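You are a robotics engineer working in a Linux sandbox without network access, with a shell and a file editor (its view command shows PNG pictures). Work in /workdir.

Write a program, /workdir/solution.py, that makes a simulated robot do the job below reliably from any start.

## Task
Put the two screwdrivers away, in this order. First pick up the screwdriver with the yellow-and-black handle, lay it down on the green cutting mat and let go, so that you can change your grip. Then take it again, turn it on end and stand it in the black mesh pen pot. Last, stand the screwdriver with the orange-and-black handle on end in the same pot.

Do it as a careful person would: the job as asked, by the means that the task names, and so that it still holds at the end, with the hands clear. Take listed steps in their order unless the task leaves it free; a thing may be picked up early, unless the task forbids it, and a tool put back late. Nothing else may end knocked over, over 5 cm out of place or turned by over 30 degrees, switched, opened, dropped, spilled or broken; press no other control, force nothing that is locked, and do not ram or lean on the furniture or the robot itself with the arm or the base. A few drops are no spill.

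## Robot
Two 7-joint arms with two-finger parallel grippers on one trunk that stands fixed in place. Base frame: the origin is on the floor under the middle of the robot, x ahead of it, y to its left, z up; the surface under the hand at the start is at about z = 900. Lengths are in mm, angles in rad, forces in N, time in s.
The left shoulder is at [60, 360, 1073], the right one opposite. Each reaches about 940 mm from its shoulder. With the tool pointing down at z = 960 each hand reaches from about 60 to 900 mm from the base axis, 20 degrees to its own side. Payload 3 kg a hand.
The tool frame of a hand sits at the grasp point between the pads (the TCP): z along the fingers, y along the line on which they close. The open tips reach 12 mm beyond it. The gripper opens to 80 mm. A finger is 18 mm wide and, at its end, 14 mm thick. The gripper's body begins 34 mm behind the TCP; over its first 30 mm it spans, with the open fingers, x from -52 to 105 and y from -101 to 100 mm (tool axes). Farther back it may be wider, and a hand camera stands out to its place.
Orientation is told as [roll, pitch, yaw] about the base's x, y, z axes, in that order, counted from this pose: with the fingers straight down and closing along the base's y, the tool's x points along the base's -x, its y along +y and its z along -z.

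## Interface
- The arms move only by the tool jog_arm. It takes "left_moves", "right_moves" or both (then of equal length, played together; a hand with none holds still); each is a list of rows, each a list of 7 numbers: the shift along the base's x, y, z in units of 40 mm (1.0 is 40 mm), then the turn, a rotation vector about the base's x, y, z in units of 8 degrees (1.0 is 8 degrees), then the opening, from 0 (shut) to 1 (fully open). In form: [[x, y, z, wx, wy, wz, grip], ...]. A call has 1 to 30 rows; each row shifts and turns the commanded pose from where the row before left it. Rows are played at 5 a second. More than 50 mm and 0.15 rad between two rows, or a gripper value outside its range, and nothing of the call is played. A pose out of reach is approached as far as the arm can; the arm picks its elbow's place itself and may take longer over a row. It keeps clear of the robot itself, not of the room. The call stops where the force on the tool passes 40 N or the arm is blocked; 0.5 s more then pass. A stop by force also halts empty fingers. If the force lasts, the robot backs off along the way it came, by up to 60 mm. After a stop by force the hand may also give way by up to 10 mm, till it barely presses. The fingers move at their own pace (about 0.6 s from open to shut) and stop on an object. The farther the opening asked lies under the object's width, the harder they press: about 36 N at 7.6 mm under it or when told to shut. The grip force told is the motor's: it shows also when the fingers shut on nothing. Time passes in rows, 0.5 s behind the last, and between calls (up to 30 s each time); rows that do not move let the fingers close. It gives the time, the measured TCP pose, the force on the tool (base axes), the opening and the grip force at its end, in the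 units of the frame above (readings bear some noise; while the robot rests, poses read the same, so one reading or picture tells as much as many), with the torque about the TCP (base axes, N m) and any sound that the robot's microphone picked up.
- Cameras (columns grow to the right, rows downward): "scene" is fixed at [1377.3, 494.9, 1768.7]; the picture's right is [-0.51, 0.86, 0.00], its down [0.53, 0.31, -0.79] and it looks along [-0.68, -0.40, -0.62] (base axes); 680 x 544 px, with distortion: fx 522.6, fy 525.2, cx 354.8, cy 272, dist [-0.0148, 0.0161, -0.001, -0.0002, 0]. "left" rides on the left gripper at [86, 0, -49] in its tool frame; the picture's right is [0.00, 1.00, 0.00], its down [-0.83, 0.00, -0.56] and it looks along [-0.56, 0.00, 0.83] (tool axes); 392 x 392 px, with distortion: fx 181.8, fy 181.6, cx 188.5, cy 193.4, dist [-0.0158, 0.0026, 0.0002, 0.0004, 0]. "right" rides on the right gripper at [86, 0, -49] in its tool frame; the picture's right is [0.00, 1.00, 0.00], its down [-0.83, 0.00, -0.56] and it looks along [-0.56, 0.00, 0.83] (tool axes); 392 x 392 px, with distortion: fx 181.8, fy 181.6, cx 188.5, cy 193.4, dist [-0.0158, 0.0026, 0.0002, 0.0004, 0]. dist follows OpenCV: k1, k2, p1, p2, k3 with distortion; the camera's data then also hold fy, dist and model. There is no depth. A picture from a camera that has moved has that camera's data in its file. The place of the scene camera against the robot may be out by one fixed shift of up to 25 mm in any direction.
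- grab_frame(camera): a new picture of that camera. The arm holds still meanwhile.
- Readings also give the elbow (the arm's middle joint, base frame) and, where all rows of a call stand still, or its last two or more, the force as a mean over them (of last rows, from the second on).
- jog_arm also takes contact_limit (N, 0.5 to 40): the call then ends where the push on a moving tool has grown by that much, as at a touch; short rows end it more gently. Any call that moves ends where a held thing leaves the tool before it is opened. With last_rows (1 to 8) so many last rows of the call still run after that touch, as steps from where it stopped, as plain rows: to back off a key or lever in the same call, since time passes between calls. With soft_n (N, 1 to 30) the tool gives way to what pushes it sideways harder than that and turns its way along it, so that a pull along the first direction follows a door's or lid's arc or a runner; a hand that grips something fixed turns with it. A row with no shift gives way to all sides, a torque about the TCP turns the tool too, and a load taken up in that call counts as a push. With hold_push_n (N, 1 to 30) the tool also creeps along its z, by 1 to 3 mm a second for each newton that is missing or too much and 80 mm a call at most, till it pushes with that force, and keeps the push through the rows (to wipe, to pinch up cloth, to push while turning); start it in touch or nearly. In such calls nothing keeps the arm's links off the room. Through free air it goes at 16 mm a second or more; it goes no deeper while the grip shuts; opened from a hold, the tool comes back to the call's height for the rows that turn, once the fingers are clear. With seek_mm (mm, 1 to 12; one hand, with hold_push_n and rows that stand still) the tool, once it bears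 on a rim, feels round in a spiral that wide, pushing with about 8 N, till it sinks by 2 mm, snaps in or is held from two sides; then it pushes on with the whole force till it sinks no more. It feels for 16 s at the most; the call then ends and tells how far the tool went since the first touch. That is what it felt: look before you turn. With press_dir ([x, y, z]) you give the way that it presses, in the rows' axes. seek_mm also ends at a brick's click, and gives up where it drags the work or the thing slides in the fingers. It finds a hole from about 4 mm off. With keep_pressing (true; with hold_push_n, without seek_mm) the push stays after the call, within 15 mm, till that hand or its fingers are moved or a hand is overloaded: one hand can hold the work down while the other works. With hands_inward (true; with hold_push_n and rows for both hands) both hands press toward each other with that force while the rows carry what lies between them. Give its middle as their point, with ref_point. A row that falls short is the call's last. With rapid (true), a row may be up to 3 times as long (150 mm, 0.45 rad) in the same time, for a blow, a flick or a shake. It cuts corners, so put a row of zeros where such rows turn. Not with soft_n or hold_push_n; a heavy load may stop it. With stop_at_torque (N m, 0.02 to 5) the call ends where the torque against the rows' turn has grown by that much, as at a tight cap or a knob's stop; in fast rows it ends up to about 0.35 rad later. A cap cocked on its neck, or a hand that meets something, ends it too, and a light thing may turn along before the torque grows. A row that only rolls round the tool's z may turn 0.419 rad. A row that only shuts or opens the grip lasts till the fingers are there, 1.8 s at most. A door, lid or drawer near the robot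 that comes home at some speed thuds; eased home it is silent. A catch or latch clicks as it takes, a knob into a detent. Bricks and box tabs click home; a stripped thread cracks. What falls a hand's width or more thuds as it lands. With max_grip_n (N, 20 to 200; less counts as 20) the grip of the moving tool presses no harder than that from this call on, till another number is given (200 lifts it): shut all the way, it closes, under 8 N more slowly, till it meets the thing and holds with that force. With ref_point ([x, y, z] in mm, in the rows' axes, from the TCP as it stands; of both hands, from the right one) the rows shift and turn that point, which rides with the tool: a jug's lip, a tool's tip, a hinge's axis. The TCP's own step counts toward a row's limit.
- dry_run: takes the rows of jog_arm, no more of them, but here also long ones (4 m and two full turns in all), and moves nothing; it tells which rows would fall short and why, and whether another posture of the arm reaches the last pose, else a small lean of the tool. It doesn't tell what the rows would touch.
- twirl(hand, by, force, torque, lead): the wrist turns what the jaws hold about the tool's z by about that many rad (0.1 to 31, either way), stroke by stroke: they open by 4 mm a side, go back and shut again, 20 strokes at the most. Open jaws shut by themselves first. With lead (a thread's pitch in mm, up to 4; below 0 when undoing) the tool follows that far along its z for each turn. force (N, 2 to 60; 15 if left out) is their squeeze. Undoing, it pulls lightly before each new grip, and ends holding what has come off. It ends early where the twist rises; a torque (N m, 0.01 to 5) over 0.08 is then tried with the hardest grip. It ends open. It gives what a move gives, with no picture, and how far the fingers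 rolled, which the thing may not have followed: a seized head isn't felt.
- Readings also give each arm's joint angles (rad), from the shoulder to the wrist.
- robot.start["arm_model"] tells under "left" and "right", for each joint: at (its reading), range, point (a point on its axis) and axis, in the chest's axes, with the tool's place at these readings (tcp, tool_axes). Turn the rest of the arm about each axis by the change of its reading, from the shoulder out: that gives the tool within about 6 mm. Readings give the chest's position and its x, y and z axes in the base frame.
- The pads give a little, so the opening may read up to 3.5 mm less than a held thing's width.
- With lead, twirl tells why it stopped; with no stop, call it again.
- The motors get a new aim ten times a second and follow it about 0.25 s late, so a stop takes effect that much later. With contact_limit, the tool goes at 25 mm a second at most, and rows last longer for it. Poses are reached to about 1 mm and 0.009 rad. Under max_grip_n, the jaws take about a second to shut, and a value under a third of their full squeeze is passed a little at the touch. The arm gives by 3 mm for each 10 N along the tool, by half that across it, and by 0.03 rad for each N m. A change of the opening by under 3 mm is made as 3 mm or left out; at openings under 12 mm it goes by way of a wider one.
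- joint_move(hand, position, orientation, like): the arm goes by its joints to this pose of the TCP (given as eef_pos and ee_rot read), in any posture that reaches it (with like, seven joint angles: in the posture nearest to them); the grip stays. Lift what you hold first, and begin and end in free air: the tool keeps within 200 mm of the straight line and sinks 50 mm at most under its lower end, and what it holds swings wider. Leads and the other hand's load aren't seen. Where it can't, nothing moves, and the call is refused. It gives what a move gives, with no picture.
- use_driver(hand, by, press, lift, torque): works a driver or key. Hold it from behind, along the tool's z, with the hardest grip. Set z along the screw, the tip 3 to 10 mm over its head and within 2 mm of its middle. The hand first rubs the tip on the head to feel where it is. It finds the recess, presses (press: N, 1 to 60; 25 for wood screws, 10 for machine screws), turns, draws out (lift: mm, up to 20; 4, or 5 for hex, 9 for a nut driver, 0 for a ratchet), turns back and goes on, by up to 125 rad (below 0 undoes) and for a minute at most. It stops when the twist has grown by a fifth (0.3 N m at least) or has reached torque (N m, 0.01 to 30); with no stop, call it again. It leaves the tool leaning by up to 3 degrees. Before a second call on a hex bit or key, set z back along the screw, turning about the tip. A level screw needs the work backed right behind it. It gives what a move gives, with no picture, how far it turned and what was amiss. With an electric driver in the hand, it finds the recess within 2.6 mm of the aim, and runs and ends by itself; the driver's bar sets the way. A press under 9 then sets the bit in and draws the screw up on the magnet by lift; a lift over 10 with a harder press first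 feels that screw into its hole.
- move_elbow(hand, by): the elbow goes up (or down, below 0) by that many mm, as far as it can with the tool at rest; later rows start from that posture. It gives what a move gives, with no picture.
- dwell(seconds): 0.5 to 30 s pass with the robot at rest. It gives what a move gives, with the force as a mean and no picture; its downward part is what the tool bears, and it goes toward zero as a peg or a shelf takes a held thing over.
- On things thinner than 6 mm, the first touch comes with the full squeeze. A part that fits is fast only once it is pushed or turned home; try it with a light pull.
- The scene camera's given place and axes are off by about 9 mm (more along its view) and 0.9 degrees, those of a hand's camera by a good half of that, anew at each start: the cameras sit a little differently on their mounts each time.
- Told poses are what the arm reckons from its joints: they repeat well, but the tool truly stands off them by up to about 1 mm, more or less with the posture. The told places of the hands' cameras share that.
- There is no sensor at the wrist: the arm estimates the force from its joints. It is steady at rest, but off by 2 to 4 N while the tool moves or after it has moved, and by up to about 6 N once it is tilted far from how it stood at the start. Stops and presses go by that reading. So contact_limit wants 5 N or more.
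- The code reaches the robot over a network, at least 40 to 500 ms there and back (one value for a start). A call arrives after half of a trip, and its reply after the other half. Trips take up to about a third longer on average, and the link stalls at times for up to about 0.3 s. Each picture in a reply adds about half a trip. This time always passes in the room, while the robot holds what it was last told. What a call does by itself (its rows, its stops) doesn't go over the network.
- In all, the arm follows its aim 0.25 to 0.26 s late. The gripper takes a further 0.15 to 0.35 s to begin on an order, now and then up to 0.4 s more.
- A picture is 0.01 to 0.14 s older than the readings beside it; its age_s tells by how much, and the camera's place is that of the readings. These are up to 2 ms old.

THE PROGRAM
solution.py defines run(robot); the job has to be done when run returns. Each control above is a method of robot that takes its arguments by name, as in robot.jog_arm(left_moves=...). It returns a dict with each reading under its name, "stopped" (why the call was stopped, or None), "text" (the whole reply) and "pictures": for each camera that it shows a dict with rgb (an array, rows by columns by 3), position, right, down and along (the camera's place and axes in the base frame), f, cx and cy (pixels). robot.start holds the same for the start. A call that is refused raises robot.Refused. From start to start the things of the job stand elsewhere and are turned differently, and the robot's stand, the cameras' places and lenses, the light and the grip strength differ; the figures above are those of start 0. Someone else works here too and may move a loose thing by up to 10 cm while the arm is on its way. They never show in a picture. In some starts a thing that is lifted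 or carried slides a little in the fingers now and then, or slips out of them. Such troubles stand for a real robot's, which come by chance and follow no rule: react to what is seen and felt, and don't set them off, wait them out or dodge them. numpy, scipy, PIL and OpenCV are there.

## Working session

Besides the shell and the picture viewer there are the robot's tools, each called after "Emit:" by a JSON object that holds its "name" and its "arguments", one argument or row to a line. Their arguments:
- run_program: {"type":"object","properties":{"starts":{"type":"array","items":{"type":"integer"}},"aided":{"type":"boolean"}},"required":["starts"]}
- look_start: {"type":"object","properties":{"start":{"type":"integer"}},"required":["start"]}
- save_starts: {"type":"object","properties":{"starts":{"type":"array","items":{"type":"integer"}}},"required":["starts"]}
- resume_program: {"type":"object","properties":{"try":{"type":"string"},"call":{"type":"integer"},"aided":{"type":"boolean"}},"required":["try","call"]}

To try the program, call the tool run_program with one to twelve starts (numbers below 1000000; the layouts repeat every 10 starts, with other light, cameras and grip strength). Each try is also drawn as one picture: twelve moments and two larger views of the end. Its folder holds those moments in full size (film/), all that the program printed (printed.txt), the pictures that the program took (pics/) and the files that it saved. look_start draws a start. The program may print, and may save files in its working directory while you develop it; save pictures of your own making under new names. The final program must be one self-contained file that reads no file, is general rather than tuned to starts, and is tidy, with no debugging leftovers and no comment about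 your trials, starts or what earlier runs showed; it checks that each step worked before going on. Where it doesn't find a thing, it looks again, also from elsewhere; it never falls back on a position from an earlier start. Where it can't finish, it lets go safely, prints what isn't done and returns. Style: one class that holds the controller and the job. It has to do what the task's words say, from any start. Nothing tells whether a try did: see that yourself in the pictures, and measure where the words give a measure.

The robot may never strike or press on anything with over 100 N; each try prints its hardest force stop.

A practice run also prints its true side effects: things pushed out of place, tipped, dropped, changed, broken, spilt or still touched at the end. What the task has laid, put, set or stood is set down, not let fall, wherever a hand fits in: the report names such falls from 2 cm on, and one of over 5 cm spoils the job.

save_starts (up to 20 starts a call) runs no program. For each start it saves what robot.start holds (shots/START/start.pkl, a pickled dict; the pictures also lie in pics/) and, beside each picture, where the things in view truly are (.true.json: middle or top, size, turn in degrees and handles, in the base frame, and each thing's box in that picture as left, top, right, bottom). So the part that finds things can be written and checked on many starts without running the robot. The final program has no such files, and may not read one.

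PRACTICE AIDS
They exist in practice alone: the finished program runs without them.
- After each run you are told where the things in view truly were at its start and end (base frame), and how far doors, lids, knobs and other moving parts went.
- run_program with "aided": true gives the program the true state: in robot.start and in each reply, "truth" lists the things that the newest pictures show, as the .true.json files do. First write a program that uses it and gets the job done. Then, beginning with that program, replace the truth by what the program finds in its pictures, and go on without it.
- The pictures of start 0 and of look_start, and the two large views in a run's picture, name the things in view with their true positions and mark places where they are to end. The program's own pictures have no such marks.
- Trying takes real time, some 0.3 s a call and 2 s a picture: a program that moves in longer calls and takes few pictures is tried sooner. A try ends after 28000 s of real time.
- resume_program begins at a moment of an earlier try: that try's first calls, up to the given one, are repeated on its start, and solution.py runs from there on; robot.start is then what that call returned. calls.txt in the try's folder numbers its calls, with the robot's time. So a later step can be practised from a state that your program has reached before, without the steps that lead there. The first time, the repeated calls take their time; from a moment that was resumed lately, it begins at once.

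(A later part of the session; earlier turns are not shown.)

View /workdir/runs/010_start3/film.png

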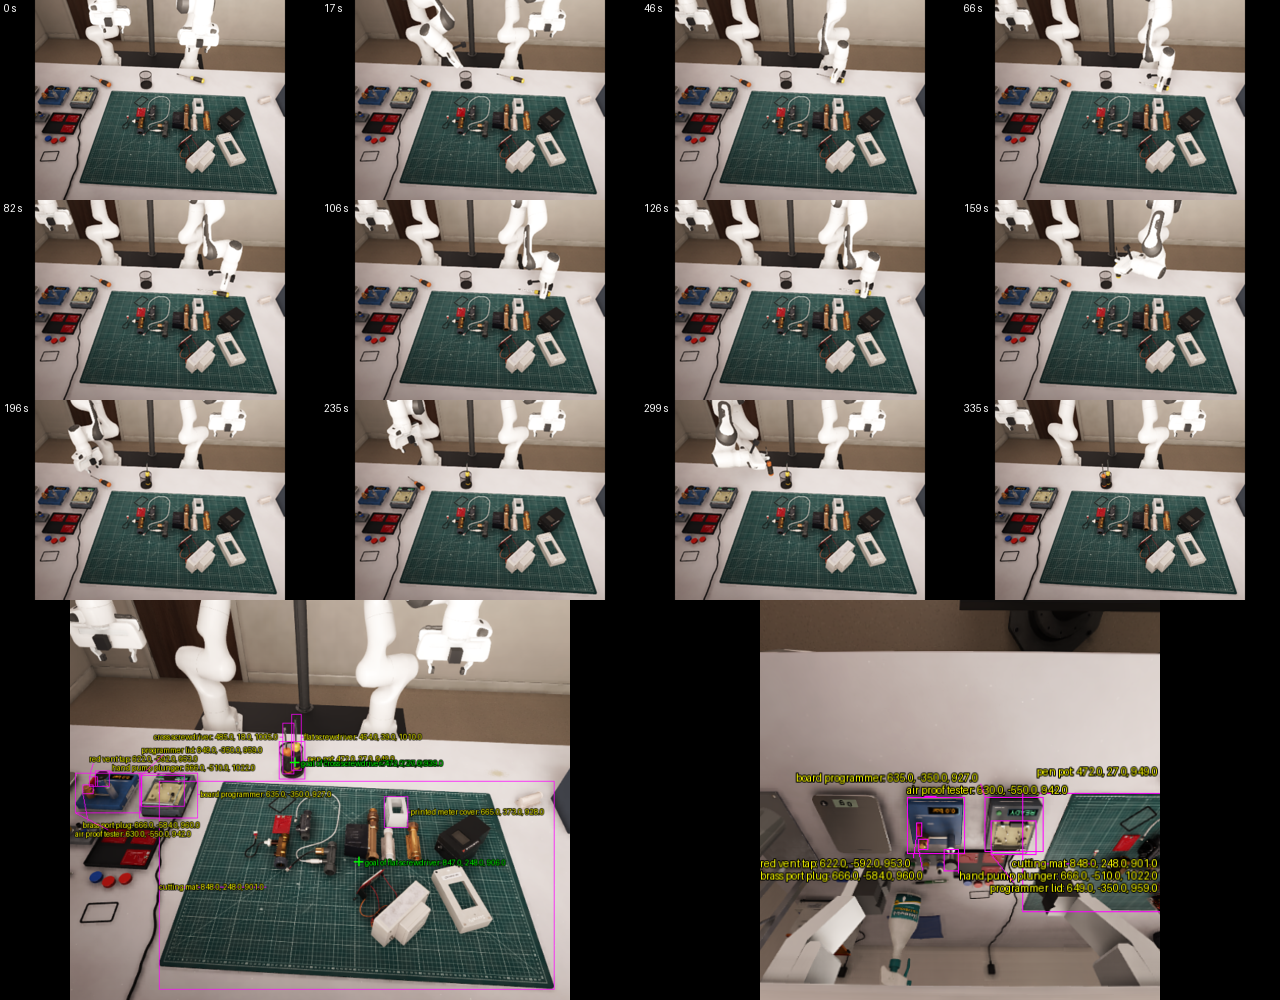

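```bash
cd /workdir && for s in 8 2 0; do echo "=== $s"; grep -v "^    fit\|^see_pot\|^see_lying" runs/010_start$s/log.txt | awk '/^pick_up/{p=1} p{print} /^turn_on_end|^lay_on_mat|RAISED/{p=0}' | grep -v "^PIC\|^still" | cut -c1-175; done; grep -h "\[[3-9]\.[0-9]s\]\|\[[0-9][0-9]\.[0-9]s\]" runs/010_start*/log.txt | cut -c1-150
```

```text
=== 8
pick_up(yellow) -> left [0.5s]
choose_spot(left) -> ([580.0, 377.7, 919.4],arr) [0.1s]
  jog 36 left n3  t 53.5 at [309.3, 150.6, 965.3] w 32.9 g 20.1 F [0.8, -0.6, -1.4] q7 -0.757  
  jog 37 left n17  t 57.5 at [579.2, 379.3, 965.1] w 32.9 g 19.7 F [0.9, -0.4, -1.6] q7 -1.632  
carry(left) -> None [0.0s]
  jog 38 left n12 6.0 t 60.6 at [580.4, 378.2, 919.6] w 32.9 g 20.3 F [1.9, -0.8, 0.3] q7 -1.689 stopped in row 12 (left hand): the force on the tool changed by as much as was
  jog 39 left n1  t 62.0 at [580.3, 378.2, 919.6] w 58.0 g 0.2 F [1.6, -0.9, 0.3] q7 -1.689  
  jog 40 left n6  t 63.8 at [580.5, 377.5, 1019.6] w 58.0 g 0.1 F [0.0, -0.3, -1.4] q7 -1.597  
  jog 41 left n2  t 64.8 at [580.7, 377.9, 1060.5] w 58.0 g 0.0 F [0.9, -2.7, -0.8] q7 -1.578  
  jog 42 left n2  t 65.7 at [580.6, 427.5, 1120.0] w 58.0 g 0.0 F [1.7, -1.8, -0.4] q7 -1.658  
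  jog 43 left n1  t 66.9 at [580.2, 427.4, 1119.3] w 80.0 g 0.1 F [0.8, -0.7, -0.2] q7 -1.656  
lay_on_mat(yellow) -> None [1.0s]
pick_up(yellow) -> left [0.4s]
  jog 55 left n3  t 77.5 at [580.4, 467.4, 965.0] w 5.3 g 20.1 F [0.5, -1.0, 0.3] q7 -2.059  
  jog 56 left n8  t 79.1 at [545.9, 358.6, 965.6] w 0.0 g 15.7 F [0.2, -0.5, 0.2] q7 -1.806 stopped in row 6 (left hand): the held thing left the tool; the commanded pose is n
carry RAISED RuntimeError('the yellow screwdriver slipped out of the fingers')
pick_up(yellow) -> left [0.9s]
  jog 84 left n3  t 129.2 at [558.7, 403.5, 965.6] w 5.6 g 19.9 F [1.3, -0.5, -0.8] q7 -1.923  
  jog 85 left n18  t 133.4 at [457.2, 78.4, 965.0] w 5.3 g 19.9 F [1.4, -0.8, -0.8] q7 1.553  
carry(left) -> None [0.0s]
  jog 86 left n15  t 137.0 at [424.8, 18.0, 1167.8] w 5.3 g 19.9 F [-1.9, 0.4, -0.1] q7 0.972  
turn_on_end(left) -> None [0.1s]
pick_up(orange) -> right [0.5s]
  jog 117 right n3  t 185.7 at [445.3, -233.1, 964.5] w 5.6 g 20.2 F [1.1, -1.1, -1.3] q7 -2.717  
  jog 118 right n3  t 186.9 at [484.8, -259.9, 965.0] w 5.3 g 19.8 F [-0.2, 0.4, -0.1] q7 -2.866  
  jog 119 right n30  t 193.4 at [456.9, -224.1, 965.3] w 5.3 g 20.5 F [1.0, -2.8, -2.0] q7 1.278  
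carry(right) -> None [0.1s]
  jog 120 right n15  t 197.2 at [424.6, -165.9, 1168.2] w 5.3 g 20.1 F [-0.4, 1.5, 1.2] q7 0.904  
turn_on_end(right) -> None [0.1s]
=== 2
pick_up(yellow) -> left [0.4s]
choose_spot(left) -> ([580.0, 521.3, 919.9],arr) [0.1s]
  jog 38 left n3  t 58.9 at [348.9, 236.8, 965.0] w 32.8 g 26.0 F [0.4, 0.7, -0.7] q7 -2.48  
  jog 39 left n17  t 62.9 at [580.3, 521.2, 964.4] w 32.8 g 25.3 F [0.6, 0.7, -1.1] q7 -1.962  
carry(left) -> None [0.0s]
  jog 40 left n12 6.0 t 66.0 at [580.9, 520.9, 919.6] w 32.8 g 25.2 F [2.5, -0.6, 1.9] q7 -2.014 stopped in row 12 (left hand): the force on the tool changed by as much as was
  jog 41 left n1  t 67.2 at [580.8, 520.9, 919.6] w 57.7 g 0.1 F [2.0, -0.6, 1.4] q7 -2.014  
  jog 42 left n6  t 68.9 at [580.5, 520.7, 1020.2] w 57.7 g 0.0 F [2.5, -0.7, -1.2] q7 -1.894  
  jog 43 left n1  t 69.7 at [580.5, 520.4, 1059.3] w 57.7 g 0.0 F [2.3, 1.0, -1.0] q7 -1.864  
  jog 44 left n2  t 70.7 at [580.4, 571.4, 1121.1] w 57.7 g 0.0 F [-0.1, 0.1, -0.3] q7 -1.958  
  jog 45 left n1  t 72.0 at [580.5, 570.6, 1120.4] w 79.6 g 0.1 F [0.9, -0.4, 0.2] q7 -1.957  
lay_on_mat(yellow) -> None [1.0s]
pick_up(yellow) -> left [0.5s]
  jog 57 left n3  t 82.3 at [583.5, 610.3, 964.8] w 5.1 g 26.3 F [0.6, -1.0, -2.6] q7 -2.339  
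  jog 58 left n17  t 86.3 at [534.2, 260.1, 965.0] w 5.1 g 26.4 F [1.1, 0.6, -0.2] q7 -1.634  
  jog 59 left n18  t 90.4 at [536.3, 231.1, 964.4] w 5.1 g 26.3 F [0.0, 1.5, -2.3] q7 1.227  
carry(left) -> None [0.0s]
  jog 60 left n15  t 94.1 at [502.1, 172.5, 1169.1] w 5.1 g 26.3 F [0.6, 1.1, 1.1] q7 0.906  
turn_on_end(left) -> None [0.2s]
pick_up(orange) -> right [0.5s]
  jog 91 right n3  t 137.7 at [281.8, -226.1, 965.2] w 5.5 g 25.6 F [-0.4, -2.7, -0.4] q7 1.557  
  jog 92 right n14  t 141.1 at [529.3, -80.4, 964.5] w 5.1 g 25.8 F [0.8, -2.2, -0.3] q7 1.676  
  jog 93 right n6  t 142.9 at [534.7, -71.9, 965.3] w 5.1 g 26.0 F [0.1, -1.6, -1.2] q7 1.059  
carry(right) -> None [0.0s]
  jog 94 right n15  t 146.4 at [501.2, -14.3, 1169.0] w 5.1 g 26.3 F [-2.8, 3.3, -4.3] q7 0.979  
  jog 95 right n1  t 147.2 at [500.4, -12.3, 1166.3] w 5.1 g 26.0 F [-3.2, 3.2, -4.8] q7 0.976  
turn_on_end(right) -> None [0.1s]
=== 0
pick_up(yellow) -> left [0.4s]
choose_spot(left) -> ([580.0, 465.4, 920.7],arr) [0.1s]
  jog 35 left n3  t 61.8 at [484.0, 309.0, 964.9] w 32.8 g 35.7 F [-1.3, 1.3, -2.3] q7 1.466  
  jog 36 left n23  t 64.7 at [524.8, 374.6, 964.8] w 0.0 g 28.6 F [-2.5, -0.4, -0.2] q7 0.112 stopped in row 10 (left hand): the held thing left the tool; the commanded pose i
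carry RAISED RuntimeError('the yellow screwdriver slipped out of the fingers')
pick_up(yellow) -> left [0.4s]
choose_spot(left) -> ([604.9, 440.3, 919.8],arr) [0.1s]
  jog 51 left n3  t 86.3 at [515.6, 370.4, 964.9] w 32.2 g 36.1 F [-0.4, -0.7, -1.4] q7 0.449  
  jog 52 left n14  t 90.0 at [605.7, 439.7, 965.0] w 32.2 g 36.1 F [-1.1, -1.4, -1.9] q7 -1.45  
carry(left) -> None [0.0s]
  jog 53 left n12 6.0 t 93.6 at [605.5, 439.7, 918.2] w 32.2 g 36.1 F [-1.5, 0.1, 1.7] q7 -1.447 stopped in row 12 (left hand): the force on the tool changed by as much as was
  jog 54 left n1  t 95.1 at [604.9, 440.3, 918.0] w 57.2 g 0.1 F [-1.8, -0.1, 1.4] q7 -1.449  
  jog 55 left n6  t 97.2 at [604.0, 440.5, 1020.1] w 57.2 g 0.1 F [-0.5, -0.9, -0.4] q7 -1.456  
  jog 56 left n1  t 98.2 at [604.5, 440.8, 1060.2] w 57.2 g 0.2 F [0.8, -0.5, -0.5] q7 -1.457  
  jog 57 left n2  t 99.5 at [593.2, 486.2, 1119.5] w 57.2 g 0.0 F [0.9, -1.6, -0.8] q7 -1.548  
  jog 58 left n1  t 101.0 at [593.2, 486.4, 1119.9] w 80.0 g 0.1 F [0.4, -1.7, -0.9] q7 -1.546  
lay_on_mat(yellow) -> None [1.0s]
pick_up(yellow) -> left [0.5s]
  jog 70 left n3  t 115.6 at [583.8, 527.5, 964.6] w 5.2 g 35.6 F [-0.5, -0.8, -1.6] q7 -1.873  
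  jog 71 left n8  t 118.1 at [530.2, 380.8, 965.7] w 5.2 g 36.0 F [-0.5, 0.8, 0.1] q7 -1.656  
  jog 72 left n16  t 122.2 at [479.9, 39.8, 965.3] w 5.2 g 36.5 F [-1.3, 0.1, -0.2] q7 1.695  
carry(left) -> None [0.1s]
  jog 73 left n15  t 126.0 at [445.0, -18.3, 1168.2] w 5.0 g 36.2 F [2.2, -0.7, -1.5] q7 1.007  
turn_on_end(left) -> None [0.1s]
pick_up(orange) -> right [0.5s]
  jog 104 right n3  t 184.5 at [436.9, -435.6, 964.7] w 5.2 g 36.3 F [1.1, -1.4, -2.1] q7 -1.827  
  jog 105 right n16  t 188.7 at [478.7, -262.7, 964.6] w 5.2 g 35.9 F [0.6, 0.2, -0.4] q7 0.731  
carry(right) -> None [0.0s]
  jog 106 right n18  t 193.2 at [442.5, -203.1, 1168.3] w 5.2 g 36.2 F [3.5, -2.7, -3.3] q7 0.862  
turn_on_end(right) -> None [0.1s]
```

Emit:
{"name": "run_program", "arguments": {
  "starts": [11,14,15,16,17,19,21,24],
  "aided": true
}}

```text
start 11: the program ran to its end; ended at 333 s after 226 calls; force stops 0; side effects: none; picture: runs/011_start11/film.png
truly, at the start (base frame, mm): flat screwdriver middle [513.0, 292.0, 915.0], turned 87.0 degrees; cutting mat middle [898.0, 148.0, 901.0], turned -90.0 degrees; pen pot middle [365.0, 93.0, 949.0], turned -14.0 degrees; cross screwdriver middle [452.0, -112.0, 915.0], turned 100.0 degrees; printed meter cover middle [715.0, 273.0, 928.0], turned 2.0 degrees; brass union nut middle [775.0, 319.0, 926.0], turned to -0.0 degrees (shut 0.0, open 360.0); brass check valve middle [755.0, 200.0, 925.0], turned 96.0 degrees; display lens middle [678.0, -88.0, 904.0], turned 145.0 degrees; pressure logger middle [821.0, 464.0, 937.0], turned -80.0 degrees; flanged brass meter body middle [827.0, 318.0, 921.0], turned 45.0 degrees; logger rocker switch middle [849.0, 384.0, 930.0], turned to -11.0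 degrees (shut -11.0, open 11.0); white printed meter body middle [843.0, 244.0, 921.0], turned 44.0 degrees; flow meter middle [838.0, 167.0, 932.0], turned 62.0 degrees; grey printed turbine body middle [781.0, -7.0, 921.0], turned 97.0 degrees; white probe lead middle [744.0, 36.0, 905.0]
truly, at the end (base frame, mm): flat screwdriver middle [354.0, 105.0, 1010.0], turned -112.0 degrees; cutting mat middle [898.0, 148.0, 901.0], turned -90.0 degrees; pen pot middle [364.0, 95.0, 949.0], turned -15.0 degrees; cross screwdriver middle [372.0, 77.0, 1005.0], turned -63.0 degrees; hand pump plunger middle [716.0, -610.0, 1022.0], slid to -0.0 (shut 0.0, open 35.0); programmer lid middle [700.0, -450.0, 959.0], turned to -0.0 degrees (shut 0.0, open 105.0)
truly, parts that move: brass union nut turns from 0 (shut) to 360 (open) degrees: -0 at the start, -0 to -0 on the way, -0 at the end; logger rocker switch turns from -11 (shut) to 11 (open) degrees: -11 at the start, -11 to -11 on the way, -11 at the end; flash button slides from 0 (shut) to 2 (open) mm: -0 at the start, -0 to -0 on the way, -0 at the end; hand pump plunger slides from 0 (shut) to 35 (open) mm: -0 at the start, -0 to -0 on the way, -0 at the end; programmer lid turns from 0 (shut) to 105 (open) degrees: -0 at the start, -0 to -0 on the way, -0 at the end; back nuts drawer slides from 0 (shut) to 105 (open) mm: 0 at the start, 0 to 0 on the way, 0 at the end; green power button slides from 0 (shut) to 2 (open) mm: -0 at the start, -0 to -0 on the way, -0 at the end; spacers drawer slides from 0 (shut) to 105 (open) mm: 0 at the start, 0 to 0 on the way, 0 at the end
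Setback: the yellow screwdriver slipped out of the fingers.
Setback: the yellow screwdriver slipped out of the fingers.
Setback: the yellow screwdriver slipped out of the fingers.
Setback: the yellow screwdriver slipped out of the fingers.
Both screwdrivers stand in the pot.

start 14: the program ran to its end; ended at 627 s after 435 calls; force stops 0; side effects: none; picture: runs/011_start14/film.png
truly, at the start (base frame, mm): flat screwdriver middle [433.0, 226.0, 915.0], turned 83.0 degrees; cutting mat middle [798.0, 198.0, 901.0], turned -90.0 degrees; pen pot middle [355.0, -115.0, 949.0], turned 101.0 degrees; cross screwdriver middle [403.0, -346.0, 915.0], turned 65.0 degrees; printed meter cover middle [615.0, 323.0, 928.0], turned 2.0 degrees; brass check valve middle [655.0, 250.0, 925.0], turned 96.0 degrees; brass union nut middle [675.0, 368.0, 926.0], turned to -0.0 degrees (shut 0.0, open 360.0); flow meter middle [738.0, 216.0, 932.0], turned 62.0 degrees; programmer lid middle [599.0, -400.0, 959.0], turned to -0.0 degrees (shut 0.0, open 105.0); white printed meter body middle [743.0, 294.0, 921.0], turned 44.0 degrees; flash button middle [527.0, -443.0, 943.0], slid to -0.0 (shut 0.0, open 2.0); white probe lead middle [644.0, 86.0, 905.0]; flanged brass meter body middle [727.0, 368.0, 921.0], turned 45.0 degrees; board programmer middle [585.0, -400.0, 927.0], turned -90.0 degrees; grey printed turbine body middle [681.0, 42.0, 921.0], turned 97.0 degrees; logger rocker switch middle [750.0, 434.0, 930.0], turned to -11.0 degrees (shut -11.0, open 11.0)
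truly, at the end (base frame, mm): flat screwdriver middle [548.0, 364.0, 918.0], turned -90.0 degrees; cutting mat middle [798.0, 198.0, 901.0], turned -90.0 degrees; pen pot middle [355.0, -115.0, 949.0], turned 101.0 degrees; cross screwdriver middle [403.0, -346.0, 915.0], turned 65.0 degrees; hand pump plunger middle [616.0, -560.0, 1022.0], slid to -0.0 (shut 0.0, open 35.0); flash button middle [527.0, -443.0, 943.0], slid to -0.0 (shut 0.0, open 2.0); programmer lid middle [599.0, -400.0, 959.0], turned to -0.0 degrees (shut 0.0, open 105.0); red vent tap middle [572.0, -642.0, 953.0], turned to 90.0 degrees (shut 0.0, open 90.0); brass port plug middle [616.0, -634.0, 960.0], turned -90.0 degrees; air proof tester middle [580.0, -600.0, 942.0], turned -90.0 degrees; board programmer middle [585.0, -400.0, 927.0], turned -90.0 degrees; printed meter cover middle [625.0, 314.0, 928.0], turned 9.0 degrees
truly, parts that move: brass union nut turns from 0 (shut) to 360 (open) degrees: -0 at the start, -0 to -0 on the way, -0 at the end; programmer lid turns from 0 (shut) to 105 (open) degrees: -0 at the start, -0 to -0 on the way, -0 at the end; flash button slides from 0 (shut) to 2 (open) mm: -0 at the start, -0 to -0 on the way, -0 at the end; logger rocker switch turns from -11 (shut) to 11 (open) degrees: -11 at the start, -11 to -11 on the way, -11 at the end; hand pump plunger slides from 0 (shut) to 35 (open) mm: -0 at the start, -0 to -0 on the way, -0 at the end; red vent tap turns from 0 (shut) to 90 (open) degrees: 90 at the start, 90 to 90 on the way, 90 at the end; spacers drawer slides from 0 (shut) to 105 (open) mm: 0 at the start, 0 to 0 on the way, 0 at the end; spare drawer slides from 0 (shut) to 105 (open) mm: 0 at the start, 0 to 0 on the way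, 0 at the end
Setback: the yellow screwdriver does not lie on the mat.
Setback: the yellow screwdriver could not be gripped.
Setback: the yellow screwdriver slipped out of the fingers.
Setback: the yellow screwdriver could not be gripped.
Setback: the yellow screwdriver could not be gripped.
Setback: the yellow screwdriver could not be gripped.
Setback: the yellow screwdriver could not be gripped.
Not done: stand the yellow screwdriver in the pot; stand the orange screwdriver in the pot.

start 15: the program ran to its end; ended at 202 s after 120 calls; force stops 0; side effects: none; picture: runs/011_start15/film.png
truly, at the start (base frame, mm): flat screwdriver middle [333.0, 316.0, 915.0], turned -65.0 degrees; cutting mat middle [848.0, 198.0, 901.0], turned -90.0 degrees; pen pot middle [475.0, -101.0, 949.0], turned -113.0 degrees; cross screwdriver middle [355.0, -312.0, 915.0], turned 109.0 degrees; programmer lid middle [650.0, -400.0, 959.0], turned to -0.0 degrees (shut 0.0, open 105.0); flash button middle [577.0, -443.0, 943.0], slid to -0.0 (shut 0.0, open 2.0); board programmer middle [635.0, -400.0, 927.0], turned -90.0 degrees; hand pump plunger middle [666.0, -560.0, 1022.0], slid to -0.0 (shut 0.0, open 35.0); printed meter cover middle [665.0, 323.0, 928.0], turned 2.0 degrees; brass check valve middle [705.0, 250.0, 925.0], turned 96.0 degrees; four-pin plug middle [767.0, -98.0, 905.0], turned 20.0 degrees; brass union nut middle [725.0, 369.0, 926.0], turned to -0.0 degrees (shut 0.0, open 360.0); display lens middle [628.0, -38.0, 904.0], turned 145.0 degrees; circuit board middle [794.0, -421.0, 905.0], turned -91.0 degrees; circuit board middle [721.0, -25.0, 906.0], turned 0.0 degrees; four-core sensor lead middle [818.0, -95.0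, 908.0]
truly, at the end (base frame, mm): flat screwdriver middle [461.0, -80.0, 1010.0], turned 105.0 degrees; cutting mat middle [848.0, 198.0, 901.0], turned -90.0 degrees; pen pot middle [475.0, -101.0, 949.0], turned -113.0 degrees; cross screwdriver middle [486.0, -116.0, 1005.0], turned -59.0 degrees; hand pump plunger middle [666.0, -560.0, 1022.0], slid to -0.0 (shut 0.0, open 35.0); red vent tap middle [622.0, -642.0, 953.0], turned to 90.0 degrees (shut 0.0, open 90.0); programmer lid middle [650.0, -400.0, 959.0], turned to -0.0 degrees (shut 0.0, open 105.0); air proof tester middle [630.0, -600.0, 942.0], turned -90.0 degrees; brass port plug middle [666.0, -634.0, 960.0], turned -90.0 degrees; board programmer middle [635.0, -400.0, 927.0], turned -90.0 degrees
truly, parts that move: programmer lid turns from 0 (shut) to 105 (open) degrees: -0 at the start, -0 to -0 on the way, -0 at the end; flash button slides from 0 (shut) to 2 (open) mm: -0 at the start, -0 to -0 on the way, -0 at the end; hand pump plunger slides from 0 (shut) to 35 (open) mm: -0 at the start, -0 to -0 on the way, -0 at the end; brass union nut turns from 0 (shut) to 360 (open) degrees: -0 at the start, -0 to -0 on the way, -0 at the end; red vent tap turns from 0 (shut) to 90 (open) degrees: 90 at the start, 90 to 90 on the way, 90 at the end; ribbed union nut turns from 0 (shut) to 360 (open) degrees: 0 at the start, 0 to 0 on the way, 0 at the end; back nuts drawer slides from 0 (shut) to 105 (open) mm: 0 at the start, 0 to 0 on the way, 0 at the end; green power button slides from 0 (shut) to 2 (open) mm: -0 at the start, -0 to -0 on the way, -0 at the end
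Both screwdrivers stand in the pot.

start 16: the program ran to its end; ended at 335 s after 201 calls; force stops 0; side effects: none; picture: runs/011_start16/film.png
truly, at the start (base frame, mm): flat screwdriver middle [531.0, 289.0, 915.0], turned -80.0 degrees; cutting mat middle [948.0, 198.0, 901.0], turned -90.0 degrees; pen pot middle [438.0, -86.0, 949.0], turned -29.0 degrees; cross screwdriver middle [432.0, -343.0, 915.0], turned -35.0 degrees; printed meter cover middle [765.0, 323.0, 928.0], turned 2.0 degrees; brass check valve middle [805.0, 250.0, 925.0], turned 96.0 degrees; white probe lead middle [794.0, 86.0, 905.0]; programmer lid middle [749.0, -400.0, 959.0], turned to -0.0 degrees (shut 0.0, open 105.0); flash button middle [677.0, -443.0, 943.0], slid to -0.0 (shut 0.0, open 2.0); brass union nut middle [825.0, 368.0, 926.0], turned to -0.0 degrees (shut 0.0, open 360.0); display lens middle [728.0, -38.0, 904.0], turned 145.0 degrees; grey printed turbine body middle [831.0, 42.0, 921.0], turned 97.0 degrees; flow meter middle [888.0, 216.0, 932.0], turned 62.0 degrees
truly, at the end (base frame, mm): flat screwdriver middle [427.0, -76.0, 1010.0], turned -118.0 degrees; cutting mat middle [948.0, 198.0, 901.0], turned -90.0 degrees; pen pot middle [438.0, -86.0, 949.0], turned -29.0 degrees; cross screwdriver middle [448.0, -103.0, 1005.0], turned -58.0 degrees
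truly, parts that move: programmer lid turns from 0 (shut) to 105 (open) degrees: -0 at the start, -0 to -0 on the way, -0 at the end; flash button slides from 0 (shut) to 2 (open) mm: -0 at the start, -0 to -0 on the way, -0 at the end; brass union nut turns from 0 (shut) to 360 (open) degrees: -0 at the start, -0 to -0 on the way, -0 at the end; hand pump plunger slides from 0 (shut) to 35 (open) mm: -0 at the start, -0 to -0 on the way, -0 at the end; logger rocker switch turns from -11 (shut) to 11 (open) degrees: -11 at the start, -11 to -11 on the way, -11 at the end; spacers drawer slides from 0 (shut) to 105 (open) mm: 0 at the start, 0 to 0 on the way, 0 at the end; spare drawer slides from 0 (shut) to 105 (open) mm: 0 at the start, 0 to 0 on the way, 0 at the end; back nuts drawer slides from 0 (shut) to 105 (open) mm: 0 at the start, 0 to 0 on the way, 0 at the end
Setback: the yellow screwdriver slipped out of the fingers.
Setback: the yellow screwdriver slipped out of the fingers.
Setback: the orange screwdriver slipped out of the fingers.
Both screwdrivers stand in the pot.

start 17: the program ran to its end; ended at 221 s after 118 calls; force stops 0; side effects: none; picture: runs/011_start17/film.png
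truly, at the start (base frame, mm): flat screwdriver middle [314.0, 171.0, 915.0], turned 58.0 degrees; cutting mat middle [848.0, 248.0, 901.0], turned -90.0 degrees; pen pot middle [424.0, -36.0, 949.0], turned -122.0 degrees; cross screwdriver middle [423.0, -399.0, 915.0], turned -168.0 degrees; programmer lid middle [649.0, -350.0, 959.0], turned to -0.0 degrees (shut 0.0, open 105.0); flash button middle [577.0, -393.0, 943.0], slid to -0.0 (shut 0.0, open 2.0); printed meter cover middle [665.0, 373.0, 928.0], turned 2.0 degrees; brass check valve middle [705.0, 300.0, 925.0], turned 96.0 degrees; board programmer middle [635.0, -350.0, 927.0], turned -90.0 degrees; hand pump plunger middle [666.0, -510.0, 1022.0], slid to -0.0 (shut 0.0, open 35.0); white probe lead middle [694.0, 136.0, 905.0]; brass union nut middle [725.0, 418.0, 926.0], turned to -0.0 degrees (shut 0.0, open 360.0); flow meter middle [788.0, 266.0, 932.0], turned 62.0 degrees; grey printed turbine body middle [731.0, 92.0, 921.0], turned 97.0 degrees; white printed meter body middle [793.0, 344.0, 921.0], turned 44.0 degrees; display lens middle [628.0, 12.0, 904.0], turned 145.0 degrees
truly, at the end (base frame, mm): flat screwdriver middle [417.0, -19.0, 1010.0], turned 56.0 degrees; cutting mat middle [848.0, 248.0, 901.0], turned -90.0 degrees; pen pot middle [424.0, -36.0, 949.0], turned -122.0 degrees; cross screwdriver middle [434.0, -58.0, 1006.0], turned -61.0 degrees; hand pump plunger middle [666.0, -510.0, 1022.0], slid to -0.0 (shut 0.0, open 35.0); red vent tap middle [622.0, -592.0, 953.0], turned to 90.0 degrees (shut 0.0, open 90.0); brass port plug middle [666.0, -584.0, 960.0], turned -90.0 degrees; air proof tester middle [630.0, -550.0, 942.0], turned -90.0 degrees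; programmer lid middle [649.0, -350.0, 959.0], turned to -0.0 degrees (shut 0.0, open 105.0); board programmer middle [635.0, -350.0, 927.0], turned -90.0 degrees; printed meter cover middle [665.0, 373.0, 928.0], turned 2.0 degrees
truly, parts that move: programmer lid turns from 0 (shut) to 105 (open) degrees: -0 at the start, -0 to -0 on the way, -0 at the end; flash button slides from 0 (shut) to 2 (open) mm: -0 at the start, -0 to -0 on the way, -0 at the end; hand pump plunger slides from 0 (shut) to 35 (open) mm: -0 at the start, -0 to -0 on the way, -0 at the end; brass union nut turns from 0 (shut) to 360 (open) degrees: -0 at the start, -0 to -0 on the way, -0 at the end; red vent tap turns from 0 (shut) to 90 (open) degrees: 90 at the start, 90 to 90 on the way, 90 at the end; green power button slides from 0 (shut) to 2 (open) mm: -0 at the start, -0 to -0 on the way, -0 at the end; back nuts drawer slides from 0 (shut) to 105 (open) mm: 0 at the start, 0 to 0 on the way, 0 at the end; spacers drawer slides from 0 (shut) to 105 (open) mm: 0 at the start, 0 to 0 on the way, 0 at the end
Both screwdrivers stand in the pot.

start 19: the program ran to its end; ended at 211 s after 114 calls; force stops 0; side effects: none; picture: runs/011_start19/film.png
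truly, at the start (base frame, mm): flat screwdriver middle [437.0, 129.0, 915.0], turned -77.0 degrees; cutting mat middle [848.0, 198.0, 901.0], turned -90.0 degrees; pen pot middle [468.0, -93.0, 949.0], turned -87.0 degrees; cross screwdriver middle [419.0, -328.0, 915.0], turned 168.0 degrees; brass check valve middle [705.0, 250.0, 925.0], turned 96.0 degrees; programmer lid middle [650.0, -400.0, 959.0], turned to -0.0 degrees (shut 0.0, open 105.0); printed meter cover middle [665.0, 323.0, 928.0], turned 2.0 degrees; flash button middle [577.0, -443.0, 943.0], slid to -0.0 (shut 0.0, open 2.0); board programmer middle [635.0, -400.0, 927.0], turned -90.0 degrees; display lens middle [628.0, -38.0, 904.0], turned 145.0 degrees; flow meter middle [788.0, 217.0, 932.0], turned 62.0 degrees; white probe lead middle [694.0, 86.0, 905.0]; brass union nut middle [725.0, 369.0, 926.0], turned to -0.0 degrees (shut 0.0, open 360.0); grey printed turbine body middle [731.0, 43.0, 921.0], turned 97.0 degrees; white printed meter body middle [793.0, 294.0, 921.0], turned 44.0 degrees; four-pin plug middle [767.0, -98.0, 905.0], turned 20.0 degrees
truly, at the end (base frame, mm): flat screwdriver middle [461.0, -75.0, 1010.0], turned 58.0 degrees; cutting mat middle [848.0, 198.0, 901.0], turned -90.0 degrees; pen pot middle [468.0, -93.0, 949.0], turned -86.0 degrees; cross screwdriver middle [479.0, -113.0, 1006.0], turned -61.0 degrees; hand pump plunger middle [666.0, -560.0, 1022.0], slid to -0.0 (shut 0.0, open 35.0); red vent tap middle [622.0, -642.0, 953.0], turned to 90.0 degrees (shut 0.0, open 90.0); programmer lid middle [650.0, -400.0, 959.0], turned to -0.0 degrees (shut 0.0, open 105.0); air proof tester middle [630.0, -600.0, 942.0], turned -90.0 degrees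; brass port plug middle [666.0, -634.0, 960.0], turned -90.0 degrees; board programmer middle [635.0, -400.0, 927.0], turned -90.0 degrees
truly, parts that move: programmer lid turns from 0 (shut) to 105 (open) degrees: -0 at the start, -0 to -0 on the way, -0 at the end; flash button slides from 0 (shut) to 2 (open) mm: -0 at the start, -0 to -0 on the way, -0 at the end; brass union nut turns from 0 (shut) to 360 (open) degrees: -0 at the start, -0 to -0 on the way, -0 at the end; hand pump plunger slides from 0 (shut) to 35 (open) mm: -0 at the start, -0 to -0 on the way, -0 at the end; red vent tap turns from 0 (shut) to 90 (open) degrees: 90 at the start, 90 to 90 on the way, 90 at the end; logger rocker switch turns from -11 (shut) to 11 (open) degrees: -11 at the start, -11 to -11 on the way, -11 at the end; meter power button slides from 0 (shut) to 1 (open) mm: -0 at the start, -0 to -0 on the way, -0 at the end
Both screwdrivers stand in the pot.

start 21: the program ran to its end; ended at 209 s after 131 calls; force stops 0; side effects: none; picture: runs/011_start21/film.png
truly, at the start (base frame, mm): flat screwdriver middle [513.0, 292.0, 915.0], turned 87.0 degrees; cutting mat middle [898.0, 148.0, 901.0], turned -90.0 degrees; pen pot middle [365.0, 93.0, 949.0], turned -14.0 degrees; cross screwdriver middle [452.0, -112.0, 915.0], turned 100.0 degrees; printed meter cover middle [715.0, 273.0, 928.0], turned 2.0 degrees; brass union nut middle [775.0, 319.0, 926.0], turned to -0.0 degrees (shut 0.0, open 360.0); display lens middle [678.0, -88.0, 904.0], turned 145.0 degrees
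truly, at the end (base frame, mm): flat screwdriver middle [355.0, 114.0, 1010.0], turned 99.0 degrees; cutting mat middle [898.0, 148.0, 901.0], turned -90.0 degrees; pen pot middle [365.0, 93.0, 949.0], turned -14.0 degrees; cross screwdriver middle [373.0, 77.0, 1005.0], turned -63.0 degrees; flash button middle [627.0, -493.0, 943.0], slid to -0.0 (shut 0.0, open 2.0); hand pump plunger middle [716.0, -610.0, 1022.0], slid to -0.0 (shut 0.0, open 35.0); programmer lid middle [700.0, -450.0, 959.0], turned to -0.0 degrees (shut 0.0, open 105.0)
truly, parts that move: brass union nut turns from 0 (shut) to 360 (open) degrees: -0 at the start, -0 to -0 on the way, -0 at the end; flash button slides from 0 (shut) to 2 (open) mm: -0 at the start, -0 to -0 on the way, -0 at the end; hand pump plunger slides from 0 (shut) to 35 (open) mm: -0 at the start, -0 to -0 on the way, -0 at the end; programmer lid turns from 0 (shut) to 105 (open) degrees: -0 at the start, -0 to -0 on the way, -0 at the end; logger rocker switch turns from -11 (shut) to 11 (open) degrees: -11 at the start, -11 to -11 on the way, -11 at the end; spacers drawer slides from 0 (shut) to 105 (open) mm: 0 at the start, 0 to 0 on the way, 0 at the end; spare drawer slides from 0 (shut) to 105 (open) mm: 0 at the start, 0 to 0 on the way, 0 at the end; back nuts drawer slides from 0 (shut) to 105 (open) mm: 0 at the start, 0 to 0 on the way, 0 at the end
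Both screwdrivers stand in the pot.

start 24: the program ran to its end; ended at 322 s after 192 calls; force stops 0; side effects: none; picture: runs/011_start24/film.png
truly, at the start (base frame, mm): flat screwdriver middle [433.0, 226.0, 915.0], turned 83.0 degrees; cutting mat middle [798.0, 198.0, 901.0], turned -90.0 degrees; pen pot middle [355.0, -115.0, 949.0], turned 101.0 degrees; cross screwdriver middle [403.0, -346.0, 915.0], turned 65.0 degrees; programmer lid middle [599.0, -400.0, 959.0], turned to -0.0 degrees (shut 0.0, open 105.0); printed meter cover middle [615.0, 323.0, 928.0], turned 2.0 degrees; brass check valve middle [655.0, 250.0, 925.0], turned 96.0 degrees; board programmer middle [585.0, -400.0, 927.0], turned -90.0 degrees; brass union nut middle [675.0, 368.0, 926.0], turned to -0.0 degrees (shut 0.0, open 360.0); flash button middle [527.0, -443.0, 943.0], slid to -0.0 (shut 0.0, open 2.0); four-pin plug middle [717.0, -99.0, 905.0], turned 20.0 degrees; meter power button middle [707.0, 168.0, 930.0], slid to -0.0 (shut 0.0, open 1.0); flow meter middle [738.0, 216.0, 932.0], turned 62.0 degrees; hand pump plunger middle [616.0, -560.0, 1022.0], slid to -0.0 (shut 0.0, open 35.0); four-core sensor lead middle [768.0, -95.0, 908.0]; white printed meter body middle [743.0, 294.0, 921.0], turned 44.0 degrees
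truly, at the end (base frame, mm): flat screwdriver middle [343.0, -106.0, 1010.0], turned -104.0 degrees; cutting mat middle [798.0, 198.0, 901.0], turned -90.0 degrees; pen pot middle [355.0, -115.0, 949.0], turned 101.0 degrees; cross screwdriver middle [370.0, -130.0, 1005.0], turned -11.0 degrees; hand pump plunger middle [616.0, -560.0, 1022.0], slid to -0.0 (shut 0.0, open 35.0); flash button middle [527.0, -443.0, 943.0], slid to -0.0 (shut 0.0, open 2.0); programmer lid middle [599.0, -400.0, 959.0], turned to -0.0 degrees (shut 0.0, open 105.0); red vent tap middle [572.0, -642.0, 953.0], turned to 90.0 degrees (shut 0.0, open 90.0); brass port plug middle [616.0, -634.0, 960.0], turned -90.0 degrees; air proof tester middle [580.0, -600.0, 942.0], turned -90.0 degrees; board programmer middle [585.0, -400.0, 927.0], turned -90.0 degrees; printed meter cover middle [615.0, 323.0, 928.0], turned 2.0 degrees
truly, parts that move: programmer lid turns from 0 (shut) to 105 (open) degrees: -0 at the start, -0 to -0 on the way, -0 at the end; brass union nut turns from 0 (shut) to 360 (open) degrees: -0 at the start, -0 to -0 on the way, -0 at the end; flash button slides from 0 (shut) to 2 (open) mm: -0 at the start, -0 to -0 on the way, -0 at the end; meter power button slides from 0 (shut) to 1 (open) mm: -0 at the start, -0 to -0 on the way, -0 at the end; hand pump plunger slides from 0 (shut) to 35 (open) mm: -0 at the start, -0 to -0 on the way, -0 at the end; red vent tap turns from 0 (shut) to 90 (open) degrees: 90 at the start, 90 to 90 on the way, 90 at the end; logger rocker switch turns from -11 (shut) to 11 (open) degrees: -11 at the start, -11 to -11 on the way, -11 at the end; back nuts drawer slides from 0 (shut) to 105 (open) mm: 0 at the start,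 0 to 0 on the way, 0 at the end
Setback: the yellow screwdriver slipped out of the fingers.
Setback: the orange screwdriver slipped out of the fingers.
Both screwdrivers stand in the pot.
```

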